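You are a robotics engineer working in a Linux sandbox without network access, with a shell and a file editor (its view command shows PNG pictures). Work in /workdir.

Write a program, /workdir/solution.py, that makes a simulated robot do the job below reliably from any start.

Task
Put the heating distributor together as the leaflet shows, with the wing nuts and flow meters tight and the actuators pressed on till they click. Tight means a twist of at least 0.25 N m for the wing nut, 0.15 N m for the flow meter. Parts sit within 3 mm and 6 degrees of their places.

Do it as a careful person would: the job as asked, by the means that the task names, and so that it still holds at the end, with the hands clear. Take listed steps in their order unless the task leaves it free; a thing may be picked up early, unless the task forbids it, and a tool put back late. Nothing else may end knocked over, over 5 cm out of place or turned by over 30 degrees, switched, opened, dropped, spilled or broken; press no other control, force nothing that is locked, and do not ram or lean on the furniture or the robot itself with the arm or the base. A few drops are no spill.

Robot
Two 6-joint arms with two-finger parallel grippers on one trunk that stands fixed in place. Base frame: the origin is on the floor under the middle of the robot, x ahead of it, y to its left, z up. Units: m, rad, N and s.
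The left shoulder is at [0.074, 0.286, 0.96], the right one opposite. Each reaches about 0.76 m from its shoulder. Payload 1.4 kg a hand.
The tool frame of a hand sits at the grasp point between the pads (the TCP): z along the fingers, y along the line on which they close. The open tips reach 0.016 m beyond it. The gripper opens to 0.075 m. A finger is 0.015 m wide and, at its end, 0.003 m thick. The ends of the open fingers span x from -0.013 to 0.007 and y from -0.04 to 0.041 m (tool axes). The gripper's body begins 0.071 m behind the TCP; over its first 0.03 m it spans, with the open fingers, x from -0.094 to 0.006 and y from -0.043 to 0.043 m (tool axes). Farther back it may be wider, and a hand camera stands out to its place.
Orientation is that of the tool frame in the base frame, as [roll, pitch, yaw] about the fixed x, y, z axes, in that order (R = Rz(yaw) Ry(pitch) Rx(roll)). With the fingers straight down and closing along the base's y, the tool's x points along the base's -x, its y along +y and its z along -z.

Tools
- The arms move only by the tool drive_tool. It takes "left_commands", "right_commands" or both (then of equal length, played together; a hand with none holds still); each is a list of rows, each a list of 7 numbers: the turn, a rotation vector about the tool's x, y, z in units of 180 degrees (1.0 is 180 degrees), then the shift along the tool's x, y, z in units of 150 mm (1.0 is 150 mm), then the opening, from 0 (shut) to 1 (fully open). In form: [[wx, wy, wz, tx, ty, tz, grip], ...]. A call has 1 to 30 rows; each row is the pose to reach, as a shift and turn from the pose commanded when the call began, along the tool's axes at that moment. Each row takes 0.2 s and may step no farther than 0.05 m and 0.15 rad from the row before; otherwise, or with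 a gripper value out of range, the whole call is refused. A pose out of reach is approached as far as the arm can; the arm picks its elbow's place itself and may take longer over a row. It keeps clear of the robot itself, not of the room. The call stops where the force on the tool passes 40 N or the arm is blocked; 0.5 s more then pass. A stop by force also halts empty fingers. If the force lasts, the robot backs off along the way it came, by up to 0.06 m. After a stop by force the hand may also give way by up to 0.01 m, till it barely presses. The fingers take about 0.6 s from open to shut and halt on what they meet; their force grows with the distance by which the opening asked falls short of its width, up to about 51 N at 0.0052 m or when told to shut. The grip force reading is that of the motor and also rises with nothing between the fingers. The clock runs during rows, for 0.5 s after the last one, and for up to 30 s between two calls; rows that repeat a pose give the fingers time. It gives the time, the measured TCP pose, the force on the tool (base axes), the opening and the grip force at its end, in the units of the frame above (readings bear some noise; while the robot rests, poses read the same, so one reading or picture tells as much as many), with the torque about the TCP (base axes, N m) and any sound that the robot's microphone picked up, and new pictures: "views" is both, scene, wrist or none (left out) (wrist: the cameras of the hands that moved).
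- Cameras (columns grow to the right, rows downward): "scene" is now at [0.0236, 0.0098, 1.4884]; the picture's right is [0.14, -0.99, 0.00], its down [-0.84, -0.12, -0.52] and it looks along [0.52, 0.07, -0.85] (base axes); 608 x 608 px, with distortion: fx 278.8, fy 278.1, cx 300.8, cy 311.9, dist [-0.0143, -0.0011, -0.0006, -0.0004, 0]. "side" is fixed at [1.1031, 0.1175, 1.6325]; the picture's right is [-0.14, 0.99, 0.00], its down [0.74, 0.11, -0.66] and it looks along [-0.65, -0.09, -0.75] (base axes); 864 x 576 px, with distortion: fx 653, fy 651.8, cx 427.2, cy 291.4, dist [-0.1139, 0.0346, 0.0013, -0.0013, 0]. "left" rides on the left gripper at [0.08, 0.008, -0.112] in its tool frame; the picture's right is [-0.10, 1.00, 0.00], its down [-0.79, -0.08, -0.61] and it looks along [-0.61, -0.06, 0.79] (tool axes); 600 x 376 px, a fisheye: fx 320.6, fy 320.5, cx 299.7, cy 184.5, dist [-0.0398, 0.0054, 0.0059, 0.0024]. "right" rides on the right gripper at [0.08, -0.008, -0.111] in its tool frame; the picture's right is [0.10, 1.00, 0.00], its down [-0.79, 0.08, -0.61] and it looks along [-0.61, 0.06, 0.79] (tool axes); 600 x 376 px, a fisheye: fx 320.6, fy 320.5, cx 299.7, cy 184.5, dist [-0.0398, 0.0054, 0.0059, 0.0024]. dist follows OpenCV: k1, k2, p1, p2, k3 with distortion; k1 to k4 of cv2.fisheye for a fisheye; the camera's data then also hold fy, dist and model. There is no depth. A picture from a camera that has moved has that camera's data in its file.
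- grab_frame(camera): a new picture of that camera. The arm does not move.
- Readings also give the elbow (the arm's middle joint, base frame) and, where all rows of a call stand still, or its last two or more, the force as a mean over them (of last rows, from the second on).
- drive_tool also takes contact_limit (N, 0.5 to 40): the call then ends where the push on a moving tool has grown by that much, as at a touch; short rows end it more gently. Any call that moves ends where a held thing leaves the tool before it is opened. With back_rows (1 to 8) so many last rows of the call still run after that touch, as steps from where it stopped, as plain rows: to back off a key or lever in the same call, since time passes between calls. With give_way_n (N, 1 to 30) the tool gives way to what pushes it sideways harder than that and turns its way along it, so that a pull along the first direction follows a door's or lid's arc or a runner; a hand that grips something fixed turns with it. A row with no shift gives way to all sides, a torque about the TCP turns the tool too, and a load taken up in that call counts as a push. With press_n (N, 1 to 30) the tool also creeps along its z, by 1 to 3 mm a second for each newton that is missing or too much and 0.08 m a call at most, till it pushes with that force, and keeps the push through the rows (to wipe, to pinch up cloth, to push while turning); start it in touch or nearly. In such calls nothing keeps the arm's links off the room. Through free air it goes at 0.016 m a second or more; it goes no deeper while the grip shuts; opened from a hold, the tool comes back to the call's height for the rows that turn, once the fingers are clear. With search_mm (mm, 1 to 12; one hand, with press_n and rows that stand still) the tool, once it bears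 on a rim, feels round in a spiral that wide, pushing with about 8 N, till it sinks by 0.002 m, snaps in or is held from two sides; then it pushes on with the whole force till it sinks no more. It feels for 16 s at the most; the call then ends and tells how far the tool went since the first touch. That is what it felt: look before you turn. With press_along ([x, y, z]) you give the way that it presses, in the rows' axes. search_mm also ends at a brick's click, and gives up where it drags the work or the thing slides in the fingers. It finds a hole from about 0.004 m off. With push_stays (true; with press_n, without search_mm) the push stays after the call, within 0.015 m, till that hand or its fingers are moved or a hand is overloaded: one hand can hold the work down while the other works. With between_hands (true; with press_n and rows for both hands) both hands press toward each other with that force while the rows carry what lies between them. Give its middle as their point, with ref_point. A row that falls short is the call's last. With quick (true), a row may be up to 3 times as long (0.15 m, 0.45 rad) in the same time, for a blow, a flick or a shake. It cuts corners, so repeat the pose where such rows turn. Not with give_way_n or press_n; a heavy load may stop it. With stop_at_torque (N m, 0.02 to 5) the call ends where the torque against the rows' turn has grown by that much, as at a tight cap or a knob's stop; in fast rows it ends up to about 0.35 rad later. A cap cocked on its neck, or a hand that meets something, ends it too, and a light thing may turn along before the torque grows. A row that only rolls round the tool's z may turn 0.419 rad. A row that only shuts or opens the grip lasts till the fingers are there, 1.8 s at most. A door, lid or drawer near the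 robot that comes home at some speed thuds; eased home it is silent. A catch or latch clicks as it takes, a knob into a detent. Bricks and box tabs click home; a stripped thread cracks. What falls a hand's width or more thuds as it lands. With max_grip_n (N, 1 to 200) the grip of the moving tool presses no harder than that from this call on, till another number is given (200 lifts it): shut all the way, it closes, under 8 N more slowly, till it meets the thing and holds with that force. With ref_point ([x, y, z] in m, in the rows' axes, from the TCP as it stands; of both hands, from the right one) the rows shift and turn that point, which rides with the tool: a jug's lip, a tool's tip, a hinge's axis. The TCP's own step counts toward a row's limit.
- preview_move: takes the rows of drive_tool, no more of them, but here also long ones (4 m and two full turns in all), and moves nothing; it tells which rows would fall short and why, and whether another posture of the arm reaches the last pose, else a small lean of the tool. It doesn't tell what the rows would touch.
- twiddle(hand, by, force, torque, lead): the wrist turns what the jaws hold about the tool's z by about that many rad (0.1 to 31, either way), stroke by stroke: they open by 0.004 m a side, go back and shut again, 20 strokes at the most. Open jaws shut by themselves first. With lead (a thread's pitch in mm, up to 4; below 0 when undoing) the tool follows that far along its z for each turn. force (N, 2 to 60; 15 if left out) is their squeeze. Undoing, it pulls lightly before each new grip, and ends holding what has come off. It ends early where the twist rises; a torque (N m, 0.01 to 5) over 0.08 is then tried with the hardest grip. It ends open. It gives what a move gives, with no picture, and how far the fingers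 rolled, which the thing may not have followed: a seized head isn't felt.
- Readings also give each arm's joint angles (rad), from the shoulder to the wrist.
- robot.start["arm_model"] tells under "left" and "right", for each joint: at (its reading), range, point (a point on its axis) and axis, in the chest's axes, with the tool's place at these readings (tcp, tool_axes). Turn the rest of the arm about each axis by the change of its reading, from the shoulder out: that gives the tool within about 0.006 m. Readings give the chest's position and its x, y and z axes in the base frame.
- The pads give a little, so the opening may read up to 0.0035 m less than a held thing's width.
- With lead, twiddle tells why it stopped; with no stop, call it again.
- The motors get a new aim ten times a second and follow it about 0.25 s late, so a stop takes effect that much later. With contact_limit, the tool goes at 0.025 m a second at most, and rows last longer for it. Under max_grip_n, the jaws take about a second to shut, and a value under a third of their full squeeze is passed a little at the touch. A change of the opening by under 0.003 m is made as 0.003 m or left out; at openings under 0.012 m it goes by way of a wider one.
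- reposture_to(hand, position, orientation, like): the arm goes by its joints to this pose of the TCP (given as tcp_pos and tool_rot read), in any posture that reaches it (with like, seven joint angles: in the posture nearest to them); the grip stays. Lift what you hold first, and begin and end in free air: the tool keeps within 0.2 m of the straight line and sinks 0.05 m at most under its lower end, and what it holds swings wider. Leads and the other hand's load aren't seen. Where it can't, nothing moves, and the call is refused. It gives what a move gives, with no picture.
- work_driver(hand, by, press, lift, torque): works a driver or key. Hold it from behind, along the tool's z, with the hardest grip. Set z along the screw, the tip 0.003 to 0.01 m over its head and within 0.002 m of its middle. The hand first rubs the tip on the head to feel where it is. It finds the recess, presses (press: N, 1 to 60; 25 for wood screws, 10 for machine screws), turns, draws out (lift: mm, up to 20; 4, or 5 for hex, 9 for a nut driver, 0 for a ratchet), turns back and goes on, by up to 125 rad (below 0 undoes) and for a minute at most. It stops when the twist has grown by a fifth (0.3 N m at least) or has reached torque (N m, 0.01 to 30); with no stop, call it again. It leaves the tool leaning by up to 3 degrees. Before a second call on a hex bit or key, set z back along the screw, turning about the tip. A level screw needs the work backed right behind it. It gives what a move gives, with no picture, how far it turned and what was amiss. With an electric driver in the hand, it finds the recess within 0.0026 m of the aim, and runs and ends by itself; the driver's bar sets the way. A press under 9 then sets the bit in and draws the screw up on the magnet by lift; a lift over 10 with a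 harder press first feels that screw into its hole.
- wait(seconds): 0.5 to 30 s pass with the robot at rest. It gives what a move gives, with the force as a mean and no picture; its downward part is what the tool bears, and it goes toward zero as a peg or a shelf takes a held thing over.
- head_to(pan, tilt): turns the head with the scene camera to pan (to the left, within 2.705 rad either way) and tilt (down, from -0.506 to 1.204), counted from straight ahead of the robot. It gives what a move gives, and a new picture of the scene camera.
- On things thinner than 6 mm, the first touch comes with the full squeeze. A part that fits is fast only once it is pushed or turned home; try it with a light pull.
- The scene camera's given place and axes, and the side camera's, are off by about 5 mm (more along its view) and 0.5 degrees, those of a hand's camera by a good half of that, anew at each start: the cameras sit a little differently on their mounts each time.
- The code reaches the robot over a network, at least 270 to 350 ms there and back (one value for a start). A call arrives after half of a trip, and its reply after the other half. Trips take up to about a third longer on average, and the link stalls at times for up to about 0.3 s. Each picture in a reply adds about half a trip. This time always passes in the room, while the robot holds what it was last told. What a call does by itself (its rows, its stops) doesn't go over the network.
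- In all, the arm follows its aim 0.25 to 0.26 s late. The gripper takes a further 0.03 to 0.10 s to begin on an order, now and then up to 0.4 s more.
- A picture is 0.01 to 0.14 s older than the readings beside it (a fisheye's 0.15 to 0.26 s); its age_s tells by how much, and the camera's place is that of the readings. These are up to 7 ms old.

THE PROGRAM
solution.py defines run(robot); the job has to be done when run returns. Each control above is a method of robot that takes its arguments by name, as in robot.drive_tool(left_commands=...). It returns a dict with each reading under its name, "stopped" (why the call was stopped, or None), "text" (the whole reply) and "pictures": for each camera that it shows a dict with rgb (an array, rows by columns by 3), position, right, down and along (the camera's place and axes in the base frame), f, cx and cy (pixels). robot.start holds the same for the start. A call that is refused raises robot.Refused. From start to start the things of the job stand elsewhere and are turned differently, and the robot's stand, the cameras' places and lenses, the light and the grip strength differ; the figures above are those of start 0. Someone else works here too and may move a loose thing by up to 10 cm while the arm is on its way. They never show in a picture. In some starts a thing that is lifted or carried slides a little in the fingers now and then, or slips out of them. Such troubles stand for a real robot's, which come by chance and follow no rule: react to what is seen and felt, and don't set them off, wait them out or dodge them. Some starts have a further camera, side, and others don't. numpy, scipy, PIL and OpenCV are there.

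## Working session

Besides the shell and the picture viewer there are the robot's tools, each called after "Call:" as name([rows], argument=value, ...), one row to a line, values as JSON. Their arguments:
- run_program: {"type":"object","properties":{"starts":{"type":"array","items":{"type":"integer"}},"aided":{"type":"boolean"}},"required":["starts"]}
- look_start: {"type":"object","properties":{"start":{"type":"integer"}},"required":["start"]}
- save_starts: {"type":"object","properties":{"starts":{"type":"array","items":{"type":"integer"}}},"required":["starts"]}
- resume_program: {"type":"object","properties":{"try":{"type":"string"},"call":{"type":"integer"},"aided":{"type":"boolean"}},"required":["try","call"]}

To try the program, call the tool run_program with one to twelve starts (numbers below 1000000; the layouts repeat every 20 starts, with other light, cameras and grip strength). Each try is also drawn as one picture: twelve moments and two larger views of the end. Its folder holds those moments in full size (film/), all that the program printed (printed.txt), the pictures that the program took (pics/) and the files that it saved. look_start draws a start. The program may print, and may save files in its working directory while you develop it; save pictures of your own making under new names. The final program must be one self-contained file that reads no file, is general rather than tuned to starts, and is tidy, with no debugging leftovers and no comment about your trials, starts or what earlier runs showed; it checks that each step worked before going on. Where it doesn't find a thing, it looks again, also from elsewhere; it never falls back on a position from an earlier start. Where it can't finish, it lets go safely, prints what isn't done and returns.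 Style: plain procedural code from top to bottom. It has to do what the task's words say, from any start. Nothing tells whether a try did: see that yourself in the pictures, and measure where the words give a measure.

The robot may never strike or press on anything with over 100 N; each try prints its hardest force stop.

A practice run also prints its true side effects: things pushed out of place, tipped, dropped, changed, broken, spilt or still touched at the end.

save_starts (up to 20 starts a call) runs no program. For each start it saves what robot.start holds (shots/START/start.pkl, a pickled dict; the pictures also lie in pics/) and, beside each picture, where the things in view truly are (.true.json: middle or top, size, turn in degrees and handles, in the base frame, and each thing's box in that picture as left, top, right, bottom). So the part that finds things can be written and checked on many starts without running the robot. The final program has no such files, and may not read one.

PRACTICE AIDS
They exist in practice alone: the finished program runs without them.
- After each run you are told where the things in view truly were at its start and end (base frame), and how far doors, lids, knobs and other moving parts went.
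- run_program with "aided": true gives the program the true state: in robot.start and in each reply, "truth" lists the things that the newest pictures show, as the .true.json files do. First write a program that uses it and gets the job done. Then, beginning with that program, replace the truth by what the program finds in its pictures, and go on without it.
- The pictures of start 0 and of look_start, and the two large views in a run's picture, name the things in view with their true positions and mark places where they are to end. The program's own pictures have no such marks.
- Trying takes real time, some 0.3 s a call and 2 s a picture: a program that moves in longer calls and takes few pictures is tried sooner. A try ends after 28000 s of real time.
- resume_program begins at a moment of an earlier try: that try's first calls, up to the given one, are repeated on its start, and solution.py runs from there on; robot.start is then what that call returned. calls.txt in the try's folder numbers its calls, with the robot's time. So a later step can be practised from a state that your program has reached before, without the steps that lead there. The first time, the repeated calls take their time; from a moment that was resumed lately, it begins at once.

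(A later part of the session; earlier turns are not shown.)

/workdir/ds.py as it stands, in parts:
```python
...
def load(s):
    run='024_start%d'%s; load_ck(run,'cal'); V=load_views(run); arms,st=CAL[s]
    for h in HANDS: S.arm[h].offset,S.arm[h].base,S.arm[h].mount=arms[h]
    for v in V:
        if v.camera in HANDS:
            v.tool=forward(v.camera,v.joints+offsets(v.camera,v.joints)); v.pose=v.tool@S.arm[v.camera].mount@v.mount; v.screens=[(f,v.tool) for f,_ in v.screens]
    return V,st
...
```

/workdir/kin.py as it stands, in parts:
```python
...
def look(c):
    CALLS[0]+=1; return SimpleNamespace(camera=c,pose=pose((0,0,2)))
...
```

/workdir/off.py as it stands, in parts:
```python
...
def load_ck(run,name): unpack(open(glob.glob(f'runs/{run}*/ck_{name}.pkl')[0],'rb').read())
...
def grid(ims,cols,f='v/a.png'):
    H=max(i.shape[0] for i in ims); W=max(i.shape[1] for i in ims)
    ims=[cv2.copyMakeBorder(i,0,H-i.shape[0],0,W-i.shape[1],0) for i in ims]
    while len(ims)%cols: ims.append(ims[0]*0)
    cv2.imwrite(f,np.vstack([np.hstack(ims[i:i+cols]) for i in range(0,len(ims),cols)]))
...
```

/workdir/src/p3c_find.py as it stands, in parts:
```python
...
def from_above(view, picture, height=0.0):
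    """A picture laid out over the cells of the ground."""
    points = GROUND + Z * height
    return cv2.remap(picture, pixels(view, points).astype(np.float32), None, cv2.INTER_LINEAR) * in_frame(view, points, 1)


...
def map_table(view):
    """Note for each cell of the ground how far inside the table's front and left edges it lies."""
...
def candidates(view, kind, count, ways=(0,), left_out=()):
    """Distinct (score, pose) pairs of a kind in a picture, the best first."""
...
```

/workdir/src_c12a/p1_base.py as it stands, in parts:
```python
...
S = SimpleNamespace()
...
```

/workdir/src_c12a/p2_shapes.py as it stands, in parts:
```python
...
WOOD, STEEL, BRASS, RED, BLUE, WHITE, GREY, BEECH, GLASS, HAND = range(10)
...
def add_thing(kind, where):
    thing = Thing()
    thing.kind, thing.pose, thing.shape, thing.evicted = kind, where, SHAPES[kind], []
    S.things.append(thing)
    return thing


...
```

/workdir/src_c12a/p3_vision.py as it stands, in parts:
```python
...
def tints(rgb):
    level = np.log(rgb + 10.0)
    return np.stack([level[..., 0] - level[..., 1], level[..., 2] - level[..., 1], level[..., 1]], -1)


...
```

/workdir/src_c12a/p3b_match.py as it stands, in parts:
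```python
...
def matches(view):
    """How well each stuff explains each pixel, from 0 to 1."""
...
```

```bash
cd /workdir && cat src/p8_screw.py src/p9_job.py
```

```text
# ---------------------------------------------------------------- screwing and pressing

# For each kind: height of the fingertips over its seat, opening for the way back, least opening when it is held,
# the angle that it takes to screw it home, the twist that shows it to be tight with some to spare,
# and the squeeze while it runs free and at the end.
THREADS = {'nut': (0.0045, 0.056, 0.012, 40, 0.4, (16, 45)), 'meter': (0.021, 0.037, 0.021, 19, 0.24, (25, 25))}
STEP = np.radians(5)
TILTS = np.radians([0, 8, 16, 24, 32, 40, 44, 48, 51, 54, 58, 61, 64])


def grip_at(azimuth, tilt, lean):
    """Tool pose with the fingertips on both sides of the z axis, down to the origin."""
    beyond = 0.007 * np.sin(tilt) - 0.006 * np.cos(tilt) ** 2
    return pose(0.005 * Z, spin(2, azimuth) @ spin(0, lean)) @ tip_pose(np.array([beyond, 0, -0.005]), pointing(0, tilt))


def sweeps(thing, point, width, hand, lean, least):
    """Free clockwise sweeps round an upright part, each with a cost. The tilt may change on the way round a nut."""
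    runs, found = {}, []
    for turn in STEP * np.arange(24, -25, -1):
        tools = np.array([grip_at(bearing(hand, point) + turn, tilt, lean * turn) for tilt in TILTS])
        before, runs = runs, {}
        for k in np.nonzero(reach_cost(hand, pose(point) @ tools, least) < 5)[0]:
            if arm_gap(hand, solve_many(hand, pose(point) @ tools[k]), width, [thing]) > 0.001:
                run = max((before.get(j, []) for j in ((k, k - 1, k + 1) if thing.kind == 'nut' else (k,))), key=len)
                runs[k] = run[-36:] + [(TILTS[k], tools[k])]
                tilts, angle = [tilt for tilt, _ in runs[k]], STEP * (len(runs[k]) - 1)
                cost = 0.5 * np.mean(tilts) + 0.4 * np.abs(np.diff(tilts)).sum() + 0.2 * abs(turn + angle / 2) - angle
                found.append((cost, hand, np.array([tool for _, tool in runs[k]])))
    return found


def plan_stroke(thing, point, width):
    """The hand and the tool poses, taken from a point on a part's axis, of the best stroke.

    Wings need well over a quarter turn, or the jaws would push them back as they shut; the hand may lean for that.
    """
    options = [(1.0, None, [])]
    for lean, least in ((0, 0.1), (-0.12, 0.05)):
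        if not lean or thing.kind == 'nut' and STEP * len(min(options, key=lambda option: option[0])[2]) < 2.2:
            options += [option for hand in HANDS for option in sweeps(thing, point, width, hand, lean, least)]
    return min(options, key=lambda option: option[0])[1:]


def order_seats(kind):
    """The seats of a kind in the order that leaves the hand the most room at each."""
    base, real = base_of(kind).pose, S.things

    @functools.lru_cache(None)
    def hardship(seat, taken):
        S.things = list(real)
        thing = [add_thing(kind, base @ pose(other)) for other in (seat, *taken)][0]
        stroke = plan_stroke(thing, apply(thing.pose, 0.021 * Z), 2 * thing.shape.high[0] + 0.011)[1]
        S.things = real
        return 1 / (0.07 + STEP * len(stroke)) ** 2

    return min(itertools.permutations(FITTINGS[kind].seats),
               key=lambda order: sum(hardship(seat, frozenset(order[:k])) for k, seat in enumerate(order)))


def swing(hand, tools, last, width, push=0.0):
    """Set the jaws, then carry the hand along a stroke, from where it is to one of its poses."""
    for _ in range(2):
        first = np.argmin([apart(tool, tool_pose(hand))[1] for tool in tools])
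        way = np.linspace(first, last, abs(last - first) + 1).round().astype(int)
        if follow(hand, solve_many(hand, tools[way[1:] if first != last else way]), width, width > 0, push):
            break


def screw(thing):
    """Turn a part that sits on its thread, stroke by stroke, until the twist shows it to be tight.

    The jaws bring a wing nut into line as they shut, which takes it on to the next half turn.
    """
    height, width, least, home, tight, squeezes = THREADS[thing.kind]
    rest, winged = FITTINGS[thing.kind].rest, thing.kind == 'nut'
    seat = lifted(thing.place, -rest)
    hand, stroke = plan_stroke(thing, apply(base_of(thing.kind).pose @ seat, Z * height), width)
    if STEP * len(stroke) < (1.1 if winged else 0.3):
        raise Setback('there is no room to turn the ' + thing.kind)
    say('stroke plan', thing.kind, hand, deg(STEP * (len(stroke) - 1)), [tilts(tool)[:2] for tool in stroke[::4]], deg(np.arcsin(stroke[0][2, 1])))
    twists, signs, misses, stiff, limit = [], 0, 0, 0, thing.turned + 3 * home

    def tools():
        risen = rest * max(0, 1 - thing.turned / (0.6 * home)) - 0.002 * misses
        return pose(apply(base_of(thing.kind).pose @ seat, Z * (height + risen))) @ stroke

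    travel(hand, solve_many(hand, backed(tools()[len(stroke) // 2], 0.04)), width=width)
    locate_stand(look(hand), thing.kind)
    shift(hand, tools()[len(stroke) // 2], 0.006)
    askew = np.arcsin(np.clip(stroke[:-3, :3, 1] @ thing.pose[:3, 0], -1, 1))
    at = np.argmax(np.cos(2 * askew) + 2 * np.cos(4 * askew)) if winged and not thing.turned else 0
    while signs < 2 and misses < 3 and stiff < 12 and thing.turned < limit:
        swing(hand, tools(), at, width)
        if not twists or misses:
            view = look(hand)
            locate_stand(view, thing.kind)
            snap(view, 'stroke')
        settle(hand, tools()[at], 0.01 * Z, Z, 0.002, (0.0025, 0.06))
        set_jaws(hand, 0, squeezes[bool(stiff)])
        held = opening(hand)
        misses = misses + 1 if held < least else 0
        while at < len(stroke) - 1 and signs < 2 and opening(hand) > least:
            left = len(stroke) - 1 - at
            at += round(left / np.ceil(left / (4 if stiff else 12 if thing.turned > 0.8 * home else 18)))
            swing(hand, tools(), at, 0, 1.0)
            twists.append(S.reply[hand + '_wrist_torque'][2])
            rise = twists[-1] - np.clip(np.median(twists[:8]), 0, 0.25)
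            say('STROKE', thing.kind, deg(thing.turned), at, held, opening(hand), 'twist', twists[-1], 'stiff', stiff, 'az', deg(heading(tool_pose(hand)[:3, 1])) - 90, 'astray', mm((inverse(tools()[at]) @ tool_pose(hand))[:3, 3]), where_truly(hand, None, thing) if stiff or at == len(stroke) - 1 else '')
            signs = signs + 1 + (rise > 1.5 * tight) if rise > tight * max(0.72, 1 - 0.04 * stiff) else max(0, signs - 0.25)
            if not stiff and thing.turned > 0.6 * home and (rise > tight / 3 or least + 0.005 < opening(hand) < 0.035 and winged):
                stiff = 1
                set_jaws(hand, 0, squeezes[1])
        set_jaws(hand, 0, squeezes[bool(stiff)])
        thing.turned += (np.pi if winged else STEP * (len(stroke) - 1)) * (not misses)
        at, stiff = 0, stiff + (stiff > 0 or thing.turned > 1.5 * home)
    set_jaws(hand, width)
    withdraw(hand)
    if misses == 3:
        lose(thing, thing.pose)
    if signs < 2:
        raise Setback('the %s does not come tight' % thing.kind)
    thing.place = seat


def press(thing):
    """Press an actuator home with the shut fingertips, harder and harder until it clicks."""
    def top(height):
        return apply(base_of(thing.kind).pose @ thing.place, Z * (0.0525 + height))

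    options = []
    for hand, tilt, turn in itertools.product(HANDS, np.radians(np.arange(0, 61, 5)), (0, 0.4, -0.4, 0.8, -0.8)):
        tool = tip_pose(top(0), pointing(bearing(hand, top(0)) + turn, tilt))
        options.append((tilt + 0.3 * abs(turn) + reach_cost(hand, tool), hand, tool))
    for cost, hand, tool in sorted(options, key=lambda option: option[0]):
        if np.isfinite(cost) and arm_gap(hand, solve_many(hand, tool), 0, [thing]) > 0.004:
            break
    else:
        raise Setback('there is no room to press the actuator')
    travel(hand, solve_many(hand, lifted(tool, 0.025)), width=0)
    view = look(hand)
    locate_stand(view, thing.kind)
    snap(view, 'press')
    settle(hand, tip_pose(top(0.006), tool[:3, :3]), 0.015 * Z, Z, 0.0012, (0.003, 0.05))
    q = solve_many(hand, tip_pose(top(0), tool[:3, :3]))
    for push in (4, 12, 18, 23, 28, 33, 38, 44):
        if S.snapped or not follow(hand, [q] * 4, free=False, push=push, pushing=push > 4):
            break
        say('PRESS', push, err(forward(hand, q), tool_pose(hand)), force(hand)[0], S.snapped)
    follow(hand, [q] * 3, free=False)
    shift(hand, lifted(tool_pose(hand), 0.03))
    if not S.snapped:
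        raise failure(hand, 'the actuator does not click')


# ---------------------------------------------------------------- the job

def loose(*kinds):
    """The parts of some kinds that are not yet on the stand, the nearest first."""
    return sorted((thing for thing in things_of(*kinds) if thing.place is None), key=lambda thing: remoteness(middle(thing)))


def open_seats(kind):
    """The poses that a part may have in a seat not yet taken; on a bar, in the seat that is next."""
    fits = FITTINGS[kind]
    taken = [thing.place[:2, 3] for thing in things_of(kind) if thing.place is not None]
    seats = [seat for seat in fits.seats if all(np.linalg.norm(other - seat[:2]) > 0.02 for other in taken)]
    return [pose(seat, spin(2, 2 * np.pi * k / fits.turns)) for seat in (seats[:1] if fits.base in BARS else seats)
            for k in range(fits.turns)]


def goals_for(kind):
    """The poses in which a part may arrive in a seat; a strap also goes over its stud with one edge raised."""
    rolls = [pose(0.0135 * Z, spin(1, roll)) @ pose(-0.0135 * Z) for roll in ((0, 0.11, -0.11, 0.22, -0.22) if kind == 'strap' else (0,))]
    return [base_of(kind).pose @ lifted(seat, FITTINGS[kind].rest) @ roll for seat in open_seats(kind) for roll in rolls]


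def make_sure_of(thing):
    """Look again at a thing that may have moved; of a strap that may have turned over, tell which way up it lies."""
    def unsure():
        return thing.kind == 'strap' and (thing.tumbled or posture_of(thing.kind, thing.pose))

    if (thing.seen == 1 or thing.kind in BARS and posture_of(thing.kind, thing.pose)) and not inspect(thing):
        if unsure() and tell_posture(thing):
            return
        find_again(thing)
    if unsure() and not tell_posture(thing):
        thing.seen, S.blanks = 1.0, S.blanks + [middle(thing)] * 2
        raise Setback('what was taken for the strap is something else')


def move_aside(thing, shunned):
    """Lay a loose thing down well away from some points. Returns whether there was a way to do so."""
    make_sure_of(thing)
    plan = plan_carry(thing, [], shunned)
    if plan:
        say('aside', thing.kind, plan.hand, plan.grasp.rough, plan.goal[:3, 3])
        pick(plan, thing)
        lay(plan.hand, plan.goal, plan.rest)
        make_sure_of(thing)
    return plan is not None


def gap_between(thing, other, rise=0.0):
    """The room between another thing and one that is lifted straight up by `rise`."""
    points = np.vstack([apply(lifted(thing.pose, up), load_points(thing.kind)) for up in np.arange(0, rise + 0.01, 0.02)])
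    return spare(other.shape, apply(inverse(other.pose), points), np.zeros(len(points)), 0.15)


def free_up(thing):
    """Make a thing that cannot be taken easier to get at: move a neighbour away, or drag it."""
    far = remoteness(middle(thing)) > 0.6
    if far and drag(thing):
        return
    for other in sorted(loose('strap', *SMALL), key=lambda other: gap_between(thing, other)):
        if other not in [thing] + thing.evicted and gap_between(thing, other) < 0.09:
            if move_aside(other, apply(thing.pose, load_points(thing.kind))):
                thing.evicted.append(other)
                return
    if far or not drag(thing):
        raise Setback('there is no way to take the ' + thing.kind)


def hemmed_in(thing, coming):
    """Whether the parts that are to come onto the stand would make a loose thing hard to take."""
    real, S.things = S.things, things_of(*FIXTURES) + coming + [thing]
    where, distance = settled(thing.kind, thing.pose), min(gap_between(thing, other, 0.08) for other in coming)
    ways = sum(grasp.cost < 2 and reach_cost(hand, where @ grasp.tool) < 1 and room_for(hand, grasp, thing, where, grasp.width + 0.018) > 0.004
               for hand in HANDS for grasp in grasps(thing.kind, posture_of(thing.kind, where)))
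    S.things = real
    return distance < 0.012 or distance < 0.13 and ways < 2


def clear_the_way():
    """Move away the small parts that the bars would put out of the hands' reach."""
    stand, real, S.things = things_of('stand')[0], S.things, []
    coming = [add_thing(kind, stand.pose @ pose(seat)) for kind in BARS + ('strap',) for seat in FITTINGS[kind].seats]
    coming += [add_thing('meter', coming[0].pose @ pose(seat)) for seat in FITTINGS['meter'].seats]
    S.things, shunned = real, np.vstack([apply(other.pose, load_points(other.kind)) for other in coming])
    for thing in loose('strap', *SMALL):
        for _ in range(8):
            make_sure_of(thing)
            if not hemmed_in(thing, coming) or move_aside(thing, shunned) or not drag(thing):
                break


def fetch(kind, goals):
    """Take up a part of a kind, so that it can be brought to one of the goals. Gives the plan, or None if there is no way."""
    queue = loose(kind)
    for _ in range(8):
        for thing in queue:
            make_sure_of(thing)
            plan = plan_carry(thing, goals)
            if plan:
                break
        else:
            return None
        say('plan', kind, plan.hand, plan.steps, 'rough' * plan.grasp.rough, round(plan.grasp.width, 3), mm(plan.grasp.tool[:3, 3]).round(), deg([np.arcsin(plan.grasp.tool[2, 1]), np.arccos(min(1, plan.goal[2, 2]))]) if kind == 'strap' else '', tilts(thing.pose @ plan.turn @ plan.grasp.tool), '->', tilts(plan.goal @ plan.grasp.tool), plan.goal[:3, 3], round(float(plan.cost), 1))
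        pick(plan, thing)
        if plan.steps == 1:
            return plan
        lay(plan.hand, plan.goal, plan.rest)
        queue.sort(key=lambda other: other is not thing)
    raise Setback('the %s does not come to hand' % kind)


def pull_length(hand, tool, hook, thing):
    """How far a thing can be drawn in by a strap that is hooked behind it, held by a hand at a pose."""
    points = np.vstack([apply(hook, load_points('strap')), apply(thing.pose, load_points(thing.kind))])
    points, left_out = points[points[:, 2] > TABLE + 0.005], [thing] + [arm.load for arm in S.arm.values()]
    for length in np.arange(0, 0.11, 0.01):
        back = pose(-length * hook[:3, 1])
        q = solve_joints(hand, back @ tool, 0.05)
        if q is None or arm_gap(hand, q, 0.022, left_out) < 0 or gap(apply(back, points), 0.003, left_out, floor=0) < 0:
            break
    return length - 0.01


def hooks(thing):
    """Poses of a strap with its lip at +y behind a thing, from which the thing can be drawn well in."""
    hand, found = nearer_hand(middle(thing)), []
    points = apply(thing.pose, load_points(thing.kind))
    for swing in np.arange(-0.9, 0.91, 0.15):
        turn = spin(2, bearing(hand, middle(thing)) + swing - np.pi / 2)
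        centre = middle(thing) + turn[:, 1] * (((points - middle(thing)) @ turn[:, 1]).max() + 0.012 - 0.074)
        hook = pose(np.r_[centre[:2], points[:, 2].max() - 0.011], turn)
        tools = [hook @ tip_pose(np.array([0, -0.04, 0.004]), pointing(np.pi / 2, tilt)) for tilt in (0.6, 0.7, 0.8, 0.87)]
        found.append((max(pull_length(hand, tool, hook, thing) for tool in tools) * np.cos(swing), hook))
    return [hook for gain, hook in found if gain > max(0.03, 0.75 * max(gain for gain, _ in found))]


def rake(thing):
    """Draw a thing nearer with the lip of a loose strap. Returns whether there was a way to do so."""
    goals, about = hooks(thing), pose(rotation=spin(2, np.pi))
    plan = goals and fetch('strap', goals + [goal @ about for goal in goals])
    if not plan:
        return False
    hand, arm = plan.hand, S.arm[plan.hand]
    facing = about if plan.goal[:3, 1] @ (middle(thing) - BASE[hand]) < 0 else np.eye(4)
    offset = pose(-middle(thing)) @ plan.goal
    travel(hand, solve_many(hand, lifted(plan.goal, 0.035) @ inverse(arm.hold)))
    view = look(hand)
    locate_load(view)
    track(view, thing)
    snap(view, 'rake')
    hook = pose(middle(thing)) @ offset
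    settle(hand, lifted(hook, 0.022) @ inverse(arm.hold), apply(arm.hold @ facing, 0.074 * Y), Z, 0.002)
    shift(hand, lifted(hook, 0.002) @ inverse(arm.hold), 0.004, free=False)
    lower(hand, 0.005, (1,))
    pull = -(hook @ facing)[:3, 1] * pull_length(hand, hook @ inverse(arm.hold), hook @ facing, thing)
    say('rake', thing.kind, mm(pull), err(hook, tool_pose(hand) @ arm.hold))
    snap(look(hand), 'rake')
    shift(hand, pose(pull) @ tool_pose(hand), 0.004, free=False)
    snap(look(hand), 'rake')
    thing.pose, thing.seen = pose(0.85 * pull) @ thing.pose, 1.0
    shift(hand, lifted(pose(-0.1 * pull) @ tool_pose(hand), 0.04), 0.006)
    say('raked', near(thing))
    put_aside(hand)
    return True


def rake_in():
    """While there is a loose strap, draw in the small parts that lie too far off to be taken well."""
    for thing in loose(*SMALL):
        for _ in range(3):
            make_sure_of(thing)
            if remoteness(middle(thing)) < 0.69 or not rake(thing):
                break


def put_on(kind):
    """Bring one more part of a kind into a seat."""
    for _ in range(6):
        plan = fetch(kind, goals_for(kind))
        if plan:
            break
        free_up(loose(kind)[0])
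    else:
        raise Setback('there is no way to take the ' + kind)
    hand, seat = plan.hand, lifted(inverse(base_of(kind).pose) @ plan.goal, -FITTINGS[kind].rest)
    thing, S.snapped = S.arm[hand].load, False
    rest = lifted(min(open_seats(kind), key=lambda level: sum(apart(level, seat))), FITTINGS[kind].rest)
    try:
        enter(hand, seat)
        set_down(hand, seat)
    except Setback:
        if S.arm[hand].load or np.linalg.norm((middle(thing) - centre_of(thing.shape, base_of(kind).pose @ seat))[:2]) > 0.012:
            raise
        recover()
    thing.place, thing.pose = rest, base_of(kind).pose @ rest
    if kind != 'nut':
        check_place(hand, thing)


def recover():
    """After a setback: put down what is still held, let go of anything else, and take the hands back."""
    for hand in HANDS:
        if S.arm[hand].load:
            put_aside(hand)
            continue
        if S.arm[hand].width < 0.003:
            set_jaws(hand, opening(hand) + 0.02)
        if travel_gap(hand, joints(hand)) < 0.012:
            withdraw(hand)


def persevere(step, attempts):
    """Carry out a step, starting it afresh after each setback."""
    for attempt in range(attempts):
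        try:
            if attempt:
                recover()
            return step()
        except (Setback, S.robot.Refused) as trouble:
            say('SETBACK', trouble)
            last = trouble
    raise Setback(str(last))


def fit_one(kind):
    """Put a part on and make it fast, going on from where an earlier attempt got to."""
    if all(thing.done or thing.place is None for thing in things_of(kind)):
        put_on(kind)
    thing = next(thing for thing in things_of(kind) if thing.place is not None and not thing.done)
    if kind in THREADS:
        screw(thing)
    elif kind == 'actuator':
        press(thing)
    thing.done = True
    say('DONE', kind, near(thing))
    checkpoint('%s%d' % (kind.split()[0], sum(thing.done for thing in things_of(kind))))


def run(robot):
    begin(robot)
    try:
        persevere(get_bearings, 2)
        checkpoint('cal')
        for kind, fits in FITTINGS.items():
            for step in {'red bar': (rake_in, clear_the_way), 'strap': (rake_in,)}.get(kind, ()):
                persevere(step, 6)
            fits.seats = order_seats(kind) if fits.base in BARS else fits.seats
            while sum(thing.done for thing in things_of(kind)) < len(fits.seats):
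                persevere(lambda: fit_one(kind), 12)
    except Setback as trouble:
        print('Stopped:', trouble)
    try:
        persevere(lambda: [recover(), park('left'), park('right')], 3)
    except Setback as trouble:
        print('The hands are not parked:', trouble)
    for kind, fits in FITTINGS.items():
        missing = len(fits.seats) - sum(thing.done for thing in things_of(kind))
        if missing:
            print('Not done: %d of %d %s parts' % (missing, len(fits.seats), kind))
```

```bash
cd /workdir && cat src/p5_calib.py; sed -n 1,60p src/p3_vision.py; cat off.py; cat t_head.py; cat exp_abc.py
```

```text
# ---------------------------------------------------------------- calibration on the stand

def viewpoint(hand, target, distance, roll, tilt, swing=0.0):
    """Joint position with a point in the open part of the hand camera's picture, or None."""
    rotation = pointing(bearing(hand, target) + swing, tilt, roll)
    sight = np.array([0.08, 0, -0.112]) + distance * unit(np.array([-0.33, 0, 1]))
    return solve_joints(hand, pose(target - rotation @ sight, rotation), 0.2)


def refit_arms(sightings):
    """Find each arm's joint offsets and base pose, and the stand's place, that explain the pictures of it best."""
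    stand = things_of('stand')[0]
    spread = np.r_[np.tile([10, 7, 9, 60, 35, 60, 3, 3, 3, 4, 7], 2), 8, 8, 15] / 1000
    usual = np.array([0, 0.3, 1.6, 1.24, 0, 0])

    def misfit(unknown):
        values = unknown * spread
        for hand, own in zip(HANDS, values[:22].reshape(2, 11)):
            arm = S.arm[hand]
            arm.offset, arm.base = own[:6] + [0, 0.007, 0, 0, 0, 0], from_vector([0, 0, 0, own[9], own[10] - 0.013, 0])
            arm.base[:3, 3] = own[6:9] + (as_read(hand, usual) - forward(hand, usual + arm.offset))[:3, 3]
        stand.pose = S.stand_seen @ from_vector([values[22], values[23], 0, 0, 0, values[24]])
        rows = [unknown]
        for view, seen, weight in sightings:
            hand = view.camera
            camera = forward(hand, view.joints + offsets(hand, view.joints)) @ S.arm[hand].mount @ view.mount
            rows.append(weight @ to_vector(inverse(camera @ seen) @ stand.pose))
        return np.concatenate(rows)

    misfit(least_squares(misfit, np.zeros(25), loss='soft_l1', f_scale=2).x)


def sight_stand(view, stand, unsure):
    """Fit the stand in a hand picture; while `unsure`, from guesses all round its expected place."""
    turns = [(0, 0)] + [(a, b) for a in (-0.11, 0, 0.11) for b in (-0.11, 0, 0.11) if unsure and (a or b)]
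    fits = []
    for a, b in turns:
        guess = view.pose @ from_vector([0, 0, 0, a, b, 0]) @ inverse(view.pose) @ stand.pose
        sighting = (view, stand.shape, np.eye(4), view.screens)
        fits.append(fit([sighting], guess, [0.02] * 3 + [0.06] * 3, (24, 20, 16, 12, 8, 5, 3, 2, 2)))
        if fits[-1].share > 0.6:
            break
    return max(fits, key=lambda found: found.hits)


def calibrate():
    """Learn where the hands truly are from pictures of the stand's coloured panels and of the fingers."""
    stand, sightings = things_of('stand')[0], []
    S.stand_seen = stand.pose
    for hand in sorted(HANDS, key=lambda name: radius(name, stand.pose[:3, 3])):
        views = []
        for roll, swing in [(0, 0), (0.7, 0.4), (1.5, -0.3), (0.4, -0.5), (-0.4, 0.5), (-1.5, 0.3), (-0.8, -0.4),
                            (0, 0.1), (1, 0), (-1, 0), (0.2, 0.3), (-0.2, -0.3)]:
            tilts = np.arange(0, 1.3, 0.15)[::1 if len(views) % 2 else -1]
            spots = (viewpoint(hand, stand.pose[:3, 3], distance, roll, tilt, swing)
                     for distance in (0.27, 0.32, 0.38, 0.45) for tilt in tilts)
            least = 0.05 if len(views) < 2 else 0.025
            q = next((q for q in spots if q is not None and gap(*arm_points(hand, q, 0.075), enough=0.06) > least), None)
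            if q is None or len(views) == 8:
                continue
            travel(hand, q, 0.028)
            view = look(hand)
            found = sight_stand(view, stand, len(views) < 3)
            snap(view, 'cal')
            if found.share > 0.4 and found.hits > 60:
                spread = 4 * found.spread + np.diag(np.square([0.0012] * 3 + [0.005] * 3))
                sightings.append((view, inverse(view.pose) @ found.pose, np.linalg.cholesky(np.linalg.inv(spread)).T))
                views.append(view)
                refit_arms(sightings)
        if len(views) < 3:
            raise Setback('the %s camera could not make out the stand' % hand)
        for view in views:
            view.pose = view.mount
        fingers = [(view, view.screens[0][0], np.eye(4), [(view.screens[1][0], np.eye(4))]) for view in views]
        S.arm[hand].mount = inverse(fit(fingers, np.eye(4), [0.002] * 3 + [0.004] * 3, (10, 8, 5, 3, 2, 2)).pose)
        refit_arms(sightings)


def look_at(target, roll, distance):
    """A picture of a place from the nearer hand, or None if it cannot get there."""
    hand = nearer_hand(target)
    for farther, tilt in itertools.product((0, 0.06, 0.14), (0, 0.2, 0.4, 0.6, 0.8)):
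        q = viewpoint(hand, target, distance + farther, roll, tilt)
        if q is not None and arm_gap(hand, q, 0.075) > 0.025:
            travel(hand, q, 0.028, 0.075)
            return look(hand)
    return None


def inspect(thing):
    """Look at a loose thing from close by, from several sides if need be. Returns whether it is there."""
    found = False
    for roll in (0, 1.5, -1.5):
        expected = middle(thing)
        view = look_at(expected, roll, 0.28 if thing.kind in BARS else 0.22)
        if view:
            there = locate(view, thing)
            found |= there
            observe(view, thing)
            snap(view, 'inspect')
            plain = in_sight(view, thing, thing.pose) > (0.6 if there else 0.9)
            if plain and (np.linalg.norm(middle(thing) - expected) < 0.035 if there else roll):
                break
    return found


def tell_posture(thing):
    """Find which way up a strap lies: only in its true posture do the pictures from several sides agree.

    Returns whether they agree on any.
    """
    views = [look_at(middle(thing), roll, 0.22) for roll in (0, 1.5, -1.5)]
    seen = [(view, gains(view, thing)) for view in views if view and in_sight(view, thing, thing.pose) > 0.4]
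    sightings, options = [(view, thing.shape, np.eye(4), scene_around(view, thing)) for view, _ in seen], []
    for (view, gain), (way, turn) in itertools.product(seen, ((0, 0), (1, 0), (2, 0), (2, np.pi))):
        snap(view, 'posture') if not way else 0
        guess = match_at(view, gain, 'strap', middle(thing), 0.03, [way])[1]
        guess, up = turned_about(guess, apply(guess, 0.0135 * Z), turn), np.abs(guess[2, :3])
        joint = fit(sightings, guess, np.r_[0.006 - 0.005 * up, 0.005 + 0.1 * up], (14, 10, 8, 5, 3)).pose
        where = laid('strap', centre_of(thing.shape, joint), heading(joint[:3, 1]) - np.pi / 2, way)
        fits = [confirm(*sight, thing, where) for sight in seen]
        sideways = [centre_of(thing.shape, found.pose) @ np.cross(Z, where[:3, 1]) for found in fits]
        discord = np.ptp(sideways) + abs(centre_of(thing.shape, joint)[2] - centre_of(thing.shape, where)[2])
        merit = np.mean([found.share + found.score for found in fits]) - 40 * min(0.015, discord)
        options.append((merit, way, where if way == 2 else max(fits, key=lambda found: found.share + found.score).pose))
    say('posture', [round(float(max([o[0] for o in options if o[1] == k], default=0)), 2) for k in range(3)], len(seen), near(thing))
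    merit, way, where = max(options, key=lambda option: option[0], default=(0, 0, None))
    if merit > 0.55:
        thing.tumbled, thing.pose, thing.seen = bool(way), where, 0.2
    return merit > 0.55


def find_again(thing):
    """Search for a thing that is not where it was: from the head, then with the hands all over the table."""
    ways, last = range(len(postures(thing.kind))), middle(thing)
    for hand in HANDS:
        park(hand)
    view = look('scene')
    snap(view, 'again')
    for where in likeliest(view, thing, 9, ways)[:3]:
        thing.pose, thing.seen = where, 1.0
        if inspect(thing):
            return
    across = things_of('stand')[0].pose[1, 3] + np.arange(-0.48, 0.4, 0.16)
    spots = np.array(list(itertools.product(np.arange(0.28, 0.8, 0.12), across, [TABLE])))
    for spot in sorted(spots[on_map(S.table, spots) > 0], key=lambda spot: np.linalg.norm(spot - last)):
        view = look_at(spot, S.random.choice([0, 1.2, -1.2]), 0.26) or look_at(spot, 0, 0.26)
        for where in likeliest(view, thing, 4, ways)[:2] if view else []:
            thing.pose, thing.seen = where, 1.0
            if locate(view, thing):
                return
    raise Setback('the %s is nowhere to be seen' % thing.kind)


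def get_bearings():
    """Find everything from the head, calibrate the arms on the stand, then look closely at each part."""
    for hand in HANDS:
        follow(hand, sweep(joints(hand), PARKED[hand], 0.035))
    S.reply, S.things, S.head = S.robot.head_to(pan=0.2, tilt=1.0), [], np.eye(4)
    view = look('scene')
    survey(view)
    map_clutter(view)
    snap(view, 'head')
    calibrate()
    stand = things_of('stand')[0]
    S.head = stand.pose @ inverse(S.stand_seen)
    view.pose = S.head @ view.pose
    for thing in S.things:
        thing.pose = thing.pose if thing is stand else S.head @ thing.pose
    map_table(view)
    map_clutter(view)
    for thing in sorted(things_of('strap', *BARS, *SMALL), key=lambda thing: middle(thing)[1]):
        if thing.seen > 0.33:
            inspect(thing)


# ---------------------------------------------------------------- pictures

# Mean and spread of log(R/G), log(B/G) and log(G) for each stuff, counted from the table's wood.
TINT = np.array([[0, 0, -.05], [-.15, .23, -.25], [.07, -.35, -.3], [.9, .28, -.85], [-.64, .76, -.45], [-.14, .215, .57],
                 [-.18, .26, .05], [.11, -.07, -.1], [-.09, .19, .12], [-.14, .22, -.6]], np.float32)
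SPREAD = np.array([[.04, .055, .3], [.045, .055, .35], [.08, .1, .5], [.22, .12, .5], [.15, .15, .4], [.04, .05, .2],
                   [.04, .05, .27], [.04, .055, .35], [.08, .06, .25], [.045, .055, .35]], np.float32)


def look(camera):
    """A new picture, with the camera's corrected pose."""
    picture = S.robot.grab_frame(camera=camera)['pictures'][camera]
    left, _, right = np.linalg.svd(np.array([picture['right'], picture['down'], picture['along']]).T)
    view = SimpleNamespace(camera=camera, rgb=picture['rgb'], lens=picture, screens=[], match=None,
                           pose=pose(picture['position'], left @ right))
    view.linear = cv2.GaussianBlur((view.rgb.astype(np.float32) / 255) ** 2.2, (0, 0), 0.6)
    if camera in HANDS:
        arm, width = S.arm[camera], round(1000 * opening(camera))
        view.joints = readings(camera) - BACKLASH * arm.side
        view.mount = inverse(as_read(camera, readings(camera))) @ view.pose
        view.tool = tool_pose(camera)
        view.pose = view.tool @ arm.mount @ view.mount
        view.screens = [(finger_shape(width), view.tool), (palm_shape(width), view.tool)]
    else:
        view.pose = S.head @ view.pose
    return view


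def project(view, local):
    """Pixels of points in the camera's frame."""
    lens, k = view.lens, view.lens['dist']
    if lens['model'] == 'fisheye':
        off = np.hypot(local[..., 0], local[..., 1]) + 1e-12
        angle = np.arctan2(off, local[..., 2])
        flat = local[..., :2] * (angle * np.polyval([k[3], k[2], k[1], k[0], 1], angle ** 2) / off)[..., None]
    else:
        a, b = local[..., 0] / local[..., 2], local[..., 1] / local[..., 2]
        r = a * a + b * b
        scale = np.polyval([k[4], k[1], k[0], 1], r)
        flat = np.stack([a * scale + 2 * k[2] * a * b + k[3] * (r + 2 * a * a),
                         b * scale + k[2] * (r + 2 * b * b) + 2 * k[3] * a * b], -1)
    return flat * [lens['f'], lens['fy']] + [lens['cx'], lens['cy']]


def pixels(view, points):
    return project(view, apply(inverse(view.pose), points))


def in_frame(view, points, border=5):
    local = apply(inverse(view.pose), points)
    at = project(view, local)
    return (unit(local)[..., 2] > 0.3) & np.all((at > border) & (at < np.array(view.rgb.shape[1::-1]) - border), -1)


def rays(view, at):
    """Directions in the base frame through pixels."""
    lens, at = view.lens, np.array(at, float)
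    matrix = np.array([[lens['f'], 0, lens['cx']], [0, lens['fy'], lens['cy']], [0, 0, 1]])
    undistort = cv2.fisheye.undistortPoints if lens['model'] == 'fisheye' else cv2.undistortPoints
    flat = undistort(at.reshape(-1, 1, 2), matrix, np.array(lens['dist'], float)).reshape(at.shape)
"""offline helpers: import * gives the program's namespace plus stored views"""
import glob,pickle
for _f in sorted(glob.glob('src/p*.py'))+['src/dev.py']: exec(compile(open(_f).read(),_f,'exec'))
S.balance={}
def load_ck(run,name): unpack(open(glob.glob(f'runs/{run}*/ck_{name}.pkl')[0],'rb').read())
def load_views(run):
    out=[]
    for e in pickle.load(open(glob.glob(f'runs/{run}*/views.pkl')[0],'rb')):
        v=SimpleNamespace(**e['view']); v.rgb=v.rgb if v.rgb.ndim==3 else cv2.imdecode(v.rgb,1); v.linear=cv2.GaussianBlur((v.rgb.astype(np.float32)/255)**2.2,(0,0),0.6); w=round(1000*e['width'])
        v.screens=[(finger_shape(w),v.tool),(palm_shape(w),v.tool)] if v.camera in HANDS else []
        v.match=None; v.call,v.tag,v.things,v.truth,v.width=e['call'],e['tag'],e['things'],e['truth'],e['width']; out.append(v)
    return out
def grid(ims,cols,f='v/a.png'):
    H=max(i.shape[0] for i in ims); W=max(i.shape[1] for i in ims)
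    ims=[cv2.copyMakeBorder(i,0,H-i.shape[0],0,W-i.shape[1],0) for i in ims]
    while len(ims)%cols: ims.append(ims[0]*0)
    cv2.imwrite(f,np.vstack([np.hstack(ims[i:i+cols]) for i in range(0,len(ims),cols)]))
def label(im,t): return cv2.putText(np.ascontiguousarray(im),str(t),(3,14),0,.5,(0,255,255))
exec(open("off.py").read())
import sys
say=lambda *a:None
for r in sys.argv[1:]:
    load_ck(r,'cal'); V=load_views(r); v=V[0]; TR={}
    for w in V:
        if w.call<75:
            for t in w.truth or []:
                if all(np.linalg.norm(np.array(t['centre'])-c)>.005 for c in TR.get(t['name'],[])): TR.setdefault(t['name'],[]).append(np.array(t['centre']))
    S.things=[]; map_table(v); real=S.things
    survey(v); S.things=[t for t in S.things if t.kind not in SMALL+('strap',)]
    for name,kind in NAMES.items():
        if kind not in SMALL+('strap',): continue
        C=candidates(v,kind,KINDS[kind][0]+6); g=gains(v); th=add_thing(kind,pose((5,5,0))); out=[]
        for s,w in C:
            f=confirm(v,g,th,w); true=min(np.linalg.norm((centre_of(th.shape,w)-c)[:2]) for c in TR[name])<.03
            out.append((true,s,f.share,f.score,w))
        S.things.remove(th)
        for o in out:
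            if o[0]: add_thing(kind,o[4])
        T=[o for o in out if o[0]]; F=[o for o in out if not o[0]] or [(0,0,0,0)]
        print(r[-3:],'%-8s'%kind,len(T),'/',KINDS[kind][0],'old %.2f %.2f'%(min(o[1] for o in T),max(o[1] for o in F)),' sum %.2f %.2f'%(min(o[2]+o[3] for o in T),max(o[2]+o[3] for o in F)),' mix %.2f %.2f'%(min(o[1]+.5*o[2] for o in T),max(o[1]+.5*o[2] for o in F)),flush=True)
def press_test():
    th=things_of('nut')[0]
    for want,mode in((38,'aims'),(38,'press'),(38,'quick')):
        best=None
        for spot,c in free_spots(th):
            h=nearer_hand(spot); tool=tip_pose(spot,pointing(bearing(h,spot),np.radians(want)))
            q=solve_joints(h,tool,.15)
            if q is not None and gap(*arm_points(h,q,0),floor=0)>.015 and (best is None or radius(h,spot)>best[0]): best=radius(h,spot),h,tool
        if not best: return say('PT no spot')
        r,h,tool=best; travel(h,solve_many(h,lifted(tool,.03)),width=0); shift(h,lifted(tool,.003),.005); lower(h,.008,(2,))
        q=joints(h); T=forward(h,q); say('PT',mode,h,'r %.2f'%r,tilts(T))
        def rep(p): say('PT',mode,p,'lag',(S.arm[h].aim-readings(h)).round(2),err(T,tool_pose(h)),force(h)[0],S.reply['stopped'])
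        if mode=='aims':
            for push in(4,8,12,15,18,21,24,27,30,33,36):
                ok=follow(h,[q]*4,free=False,push=push,pushing=push>4); rep(push)
                if not ok: break
        elif mode=='quick':
            for push in(20,28,36):
                follow(h,[q]*3,free=False,push=3)
                a=aim_for(h,q,np.zeros(6),push); b=aim_for(h,q,np.zeros(6),3); start=inverse(forward(h,S.arm[h].aim))
                rows=[np.r_[to_vector(start@forward(h,x))[[3,4,5,0,1,2]],0]/[np.pi,np.pi,np.pi,.15,.15,.15,.075] for x in((a+b)/2,a,a,a)]
                try: S.reply=S.robot.drive_tool(**{h+'_commands':np.array(rows).tolist()},quick=True); S.arm[h].aim=a; rep(push)
                except S.robot.Refused as e: say('PT refused',e)
                if S.reply['stopped']: take_over(h)
        else:
            for n in(12,20,26,30,30):
                S.reply=S.robot.drive_tool(**{h+'_commands':[[0]*7]*30},press_n=n,press_along=(-as_read(h,readings(h))[2,:3]).tolist(),push_stays=True); rep(n)
                say('PT text',' / '.join(l for l in S.reply['text'].split('\n') if not l.startswith(('left','right','chest','head','time','truth')))[:300])
            take_over(h)
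        follow(h,[q]*3,free=False); shift(h,lifted(tool_pose(h),.04))
def nut_test():
    for th in loose('nut'):
        for k in range(6):
            try:
                make_sure_of(th); po=posture_of('nut',th.pose)
                if po==1: break
                plan=plan_carry(th,goals_for('nut'))
                if not plan: say('NT no plan'); break
                say('plan','nut',plan.hand,plan.steps,'rough'*plan.grasp.rough,round(plan.grasp.width,3),'NT posture',po,tilts(th.pose@plan.grasp.tool),near(th))
                back=laid('nut',middle(th),heading(th.pose[:3,2]),0); pick(plan,th); say('NT held',opening(plan.hand),near(th))
                if k<5 and remoteness(middle(th))<.6 and not plan.grasp.rough and po!=2: lay(plan.hand,back,back)
                elif k<5 and po==2 and not plan.grasp.rough:
                    g=new_grasp(inverse(S.arm[plan.hand].hold),.041,0); st=[s for s in stopovers(th,middle(th),None) if posture_of('nut',s[0])==2]
                    P=[laid('nut',s[0][:3,3],heading(s[0][:3,2]),0) for s in st]; c=way_costs(th,np.array(P),slice(0,0),plan.hand,g)+[s[1] for s in st]
                    j=next((j for j in np.argsort(c)[:100] if np.isfinite(c[j]) and lies_free(th,P[j]) and room_for(plan.hand,g,th,P[j],.052)>0),None)
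                    lay(plan.hand,*((plan.goal,plan.rest) if j is None else (P[j],P[j])))
                else: lay(plan.hand,plan.goal,plan.rest)
            except Setback as e: say('SETBACK',e); recover()
def main(robot):
    AIDED[0]=1
    begin(robot); get_bearings(); checkpoint('cal')
    for step in(rake_in,clear_the_way,press_test,nut_test):
        try: persevere(step,3)
        except Setback as e: say('GAVE UP',e)
    recover(); park('left'); park('right')
```

```bash
cd /workdir && tail -20 runs/047_start308/log.txt | cut -c1-200; ls runs/047_start308/pics | head -20; cat > t_308.py <<'EOF'
exec(open("off.py").read())
import json,sys
say=lambda *a:None
def view_of(f):
    j=json.load(open(f+'.json')); rgb=cv2.imread(f+'.png')[:,:,::-1].copy()
    return j,rgb
j,rgb=view_of('runs/047_start308/pics/008_scene')
print({k:v for k,v in j.items()})
t=tints(rgb.astype(np.float32))
for (c,r) in [(300,300),(200,350),(400,330),(150,300),(300,400)]:
    print(c,r,rgb[r-3:r+3,c-3:c+3].mean((0,1)),np.median(t[r-3:r+3,c-3:c+3],(0,1)))
EOF
OMP_NUM_THREADS=1 python3 t_308.py | cut -c1-900; grep -n "def tints" -A8 src/p3_vision.py
```

```text
[6 t16] Traceback (most recent call last):
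  File "solution.py", line 2477, in run
    main(robot)
    ~~~~^^^^^^^
  File "solution.py", line 2547, in main
    begin(robot); get_bearings(); checkpoint('cal')
                  ~~~~~~~~~~~~^^
  File "solution.py", line 1356, in get_bearings
    survey(view)
    ~~~~~~^^^^^^
  File "solution.py", line 932, in survey
    thing = add_thing(kind, candidates(view, kind, 3)[0][1])
                            ~~~~~~~~~~~~~~~~~~~~~~~~~^^^
IndexError: list index out of range

000_left.json
000_left.png
000_right.json
000_right.png
000_scene.json
000_scene.png
000_side.json
000_side.png
007_scene.json
007_scene.png
008_scene.json
008_scene.png
{'position': [0.024, 0.0143, 1.4898], 'right': [0.201, -0.9796, 0.0], 'down': [-0.8247, -0.1692, -0.5396], 'along': [0.5286, 0.1084, -0.8419], 'f': 282.8, 'cx': 300.8, 'cy': 311.9, 'fy': 282.2, 'dist': [-0.0143, -0.0011, -0.0006, -0.0004, 0], 'model': 'radial', 'age_s': 0.023}
300 300 [153.0833 121.7222  94.6667] [ 0.2124 -0.2316  4.9163]
200 350 [132.     116.1389 107.3333] [ 0.1186 -0.0727  4.8162]
400 330 [196.0833 156.0556 124.0833] [ 0.2136 -0.2134  5.112 ]
150 300 [110.8056  95.3333  85.9167] [ 0.1371 -0.091   4.654 ]
300 400 [96.3056 83.1111 76.1389] [ 0.1322 -0.0783  4.5433]
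81:def tints(rgb):
82-    level = np.log(rgb + 10.0)
83-    return np.stack([level[..., 0] - level[..., 1], level[..., 2] - level[..., 1], level[..., 1]], -1)
84-
85-
86-# ---------------------------------------------------------------- fitting a shape's outline to a picture
87-
88-def outline(view, form, where, others):
89-    """Visible edge samples between two stuffs: the samples, stuff inside and outside, and the way outwards."""
```

```bash
cd /workdir && cat > t_308.py <<'EOF'
exec(open("off.py").read())
import json,sys
say=lambda *a:None
def view_of(f):
    j=json.load(open(f+'.json')); rgb=cv2.imread(f+'.png')[:,:,::-1].copy(); j['rgb']=rgb
    class R: 
        def grab_frame(s,camera): return {'pictures':{'scene':j}}
    S.robot=R(); S.head=np.eye(4); return look('scene')
load_ck('047_start307','cal'); S.things=[]; S.balance={}
v=view_of('runs/047_start308/pics/008_scene')
map_table(v); print(S.balance)
m=matches(v)
ims=[v.rgb[:,:,::-1],cv2.cvtColor(np.uint8(255*m[WOOD]),8),cv2.cvtColor(np.uint8(255*m[BLUE]),8),cv2.cvtColor(np.uint8(255*m[WHITE]),8),cv2.cvtColor(np.uint8(np.clip(128+S.table*500,0,255)),8),cv2.cvtColor(np.uint8(255*from_above(v,m[WOOD])),8)]
grid(ims,3)
for kind in('stand','leaflet'):
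    c=candidates(v,kind,3); print(kind,[(round(s,2),w[:3,3]) for s,w in c])
    if c: add_thing(kind,c[0][1])
EOF
OMP_NUM_THREADS=1 python3 t_308.py | cut -c1-900
```

```text
{'scene': array([ 0.2307, -0.2455,  4.8906], dtype=float32)}
stand []
leaflet []
```

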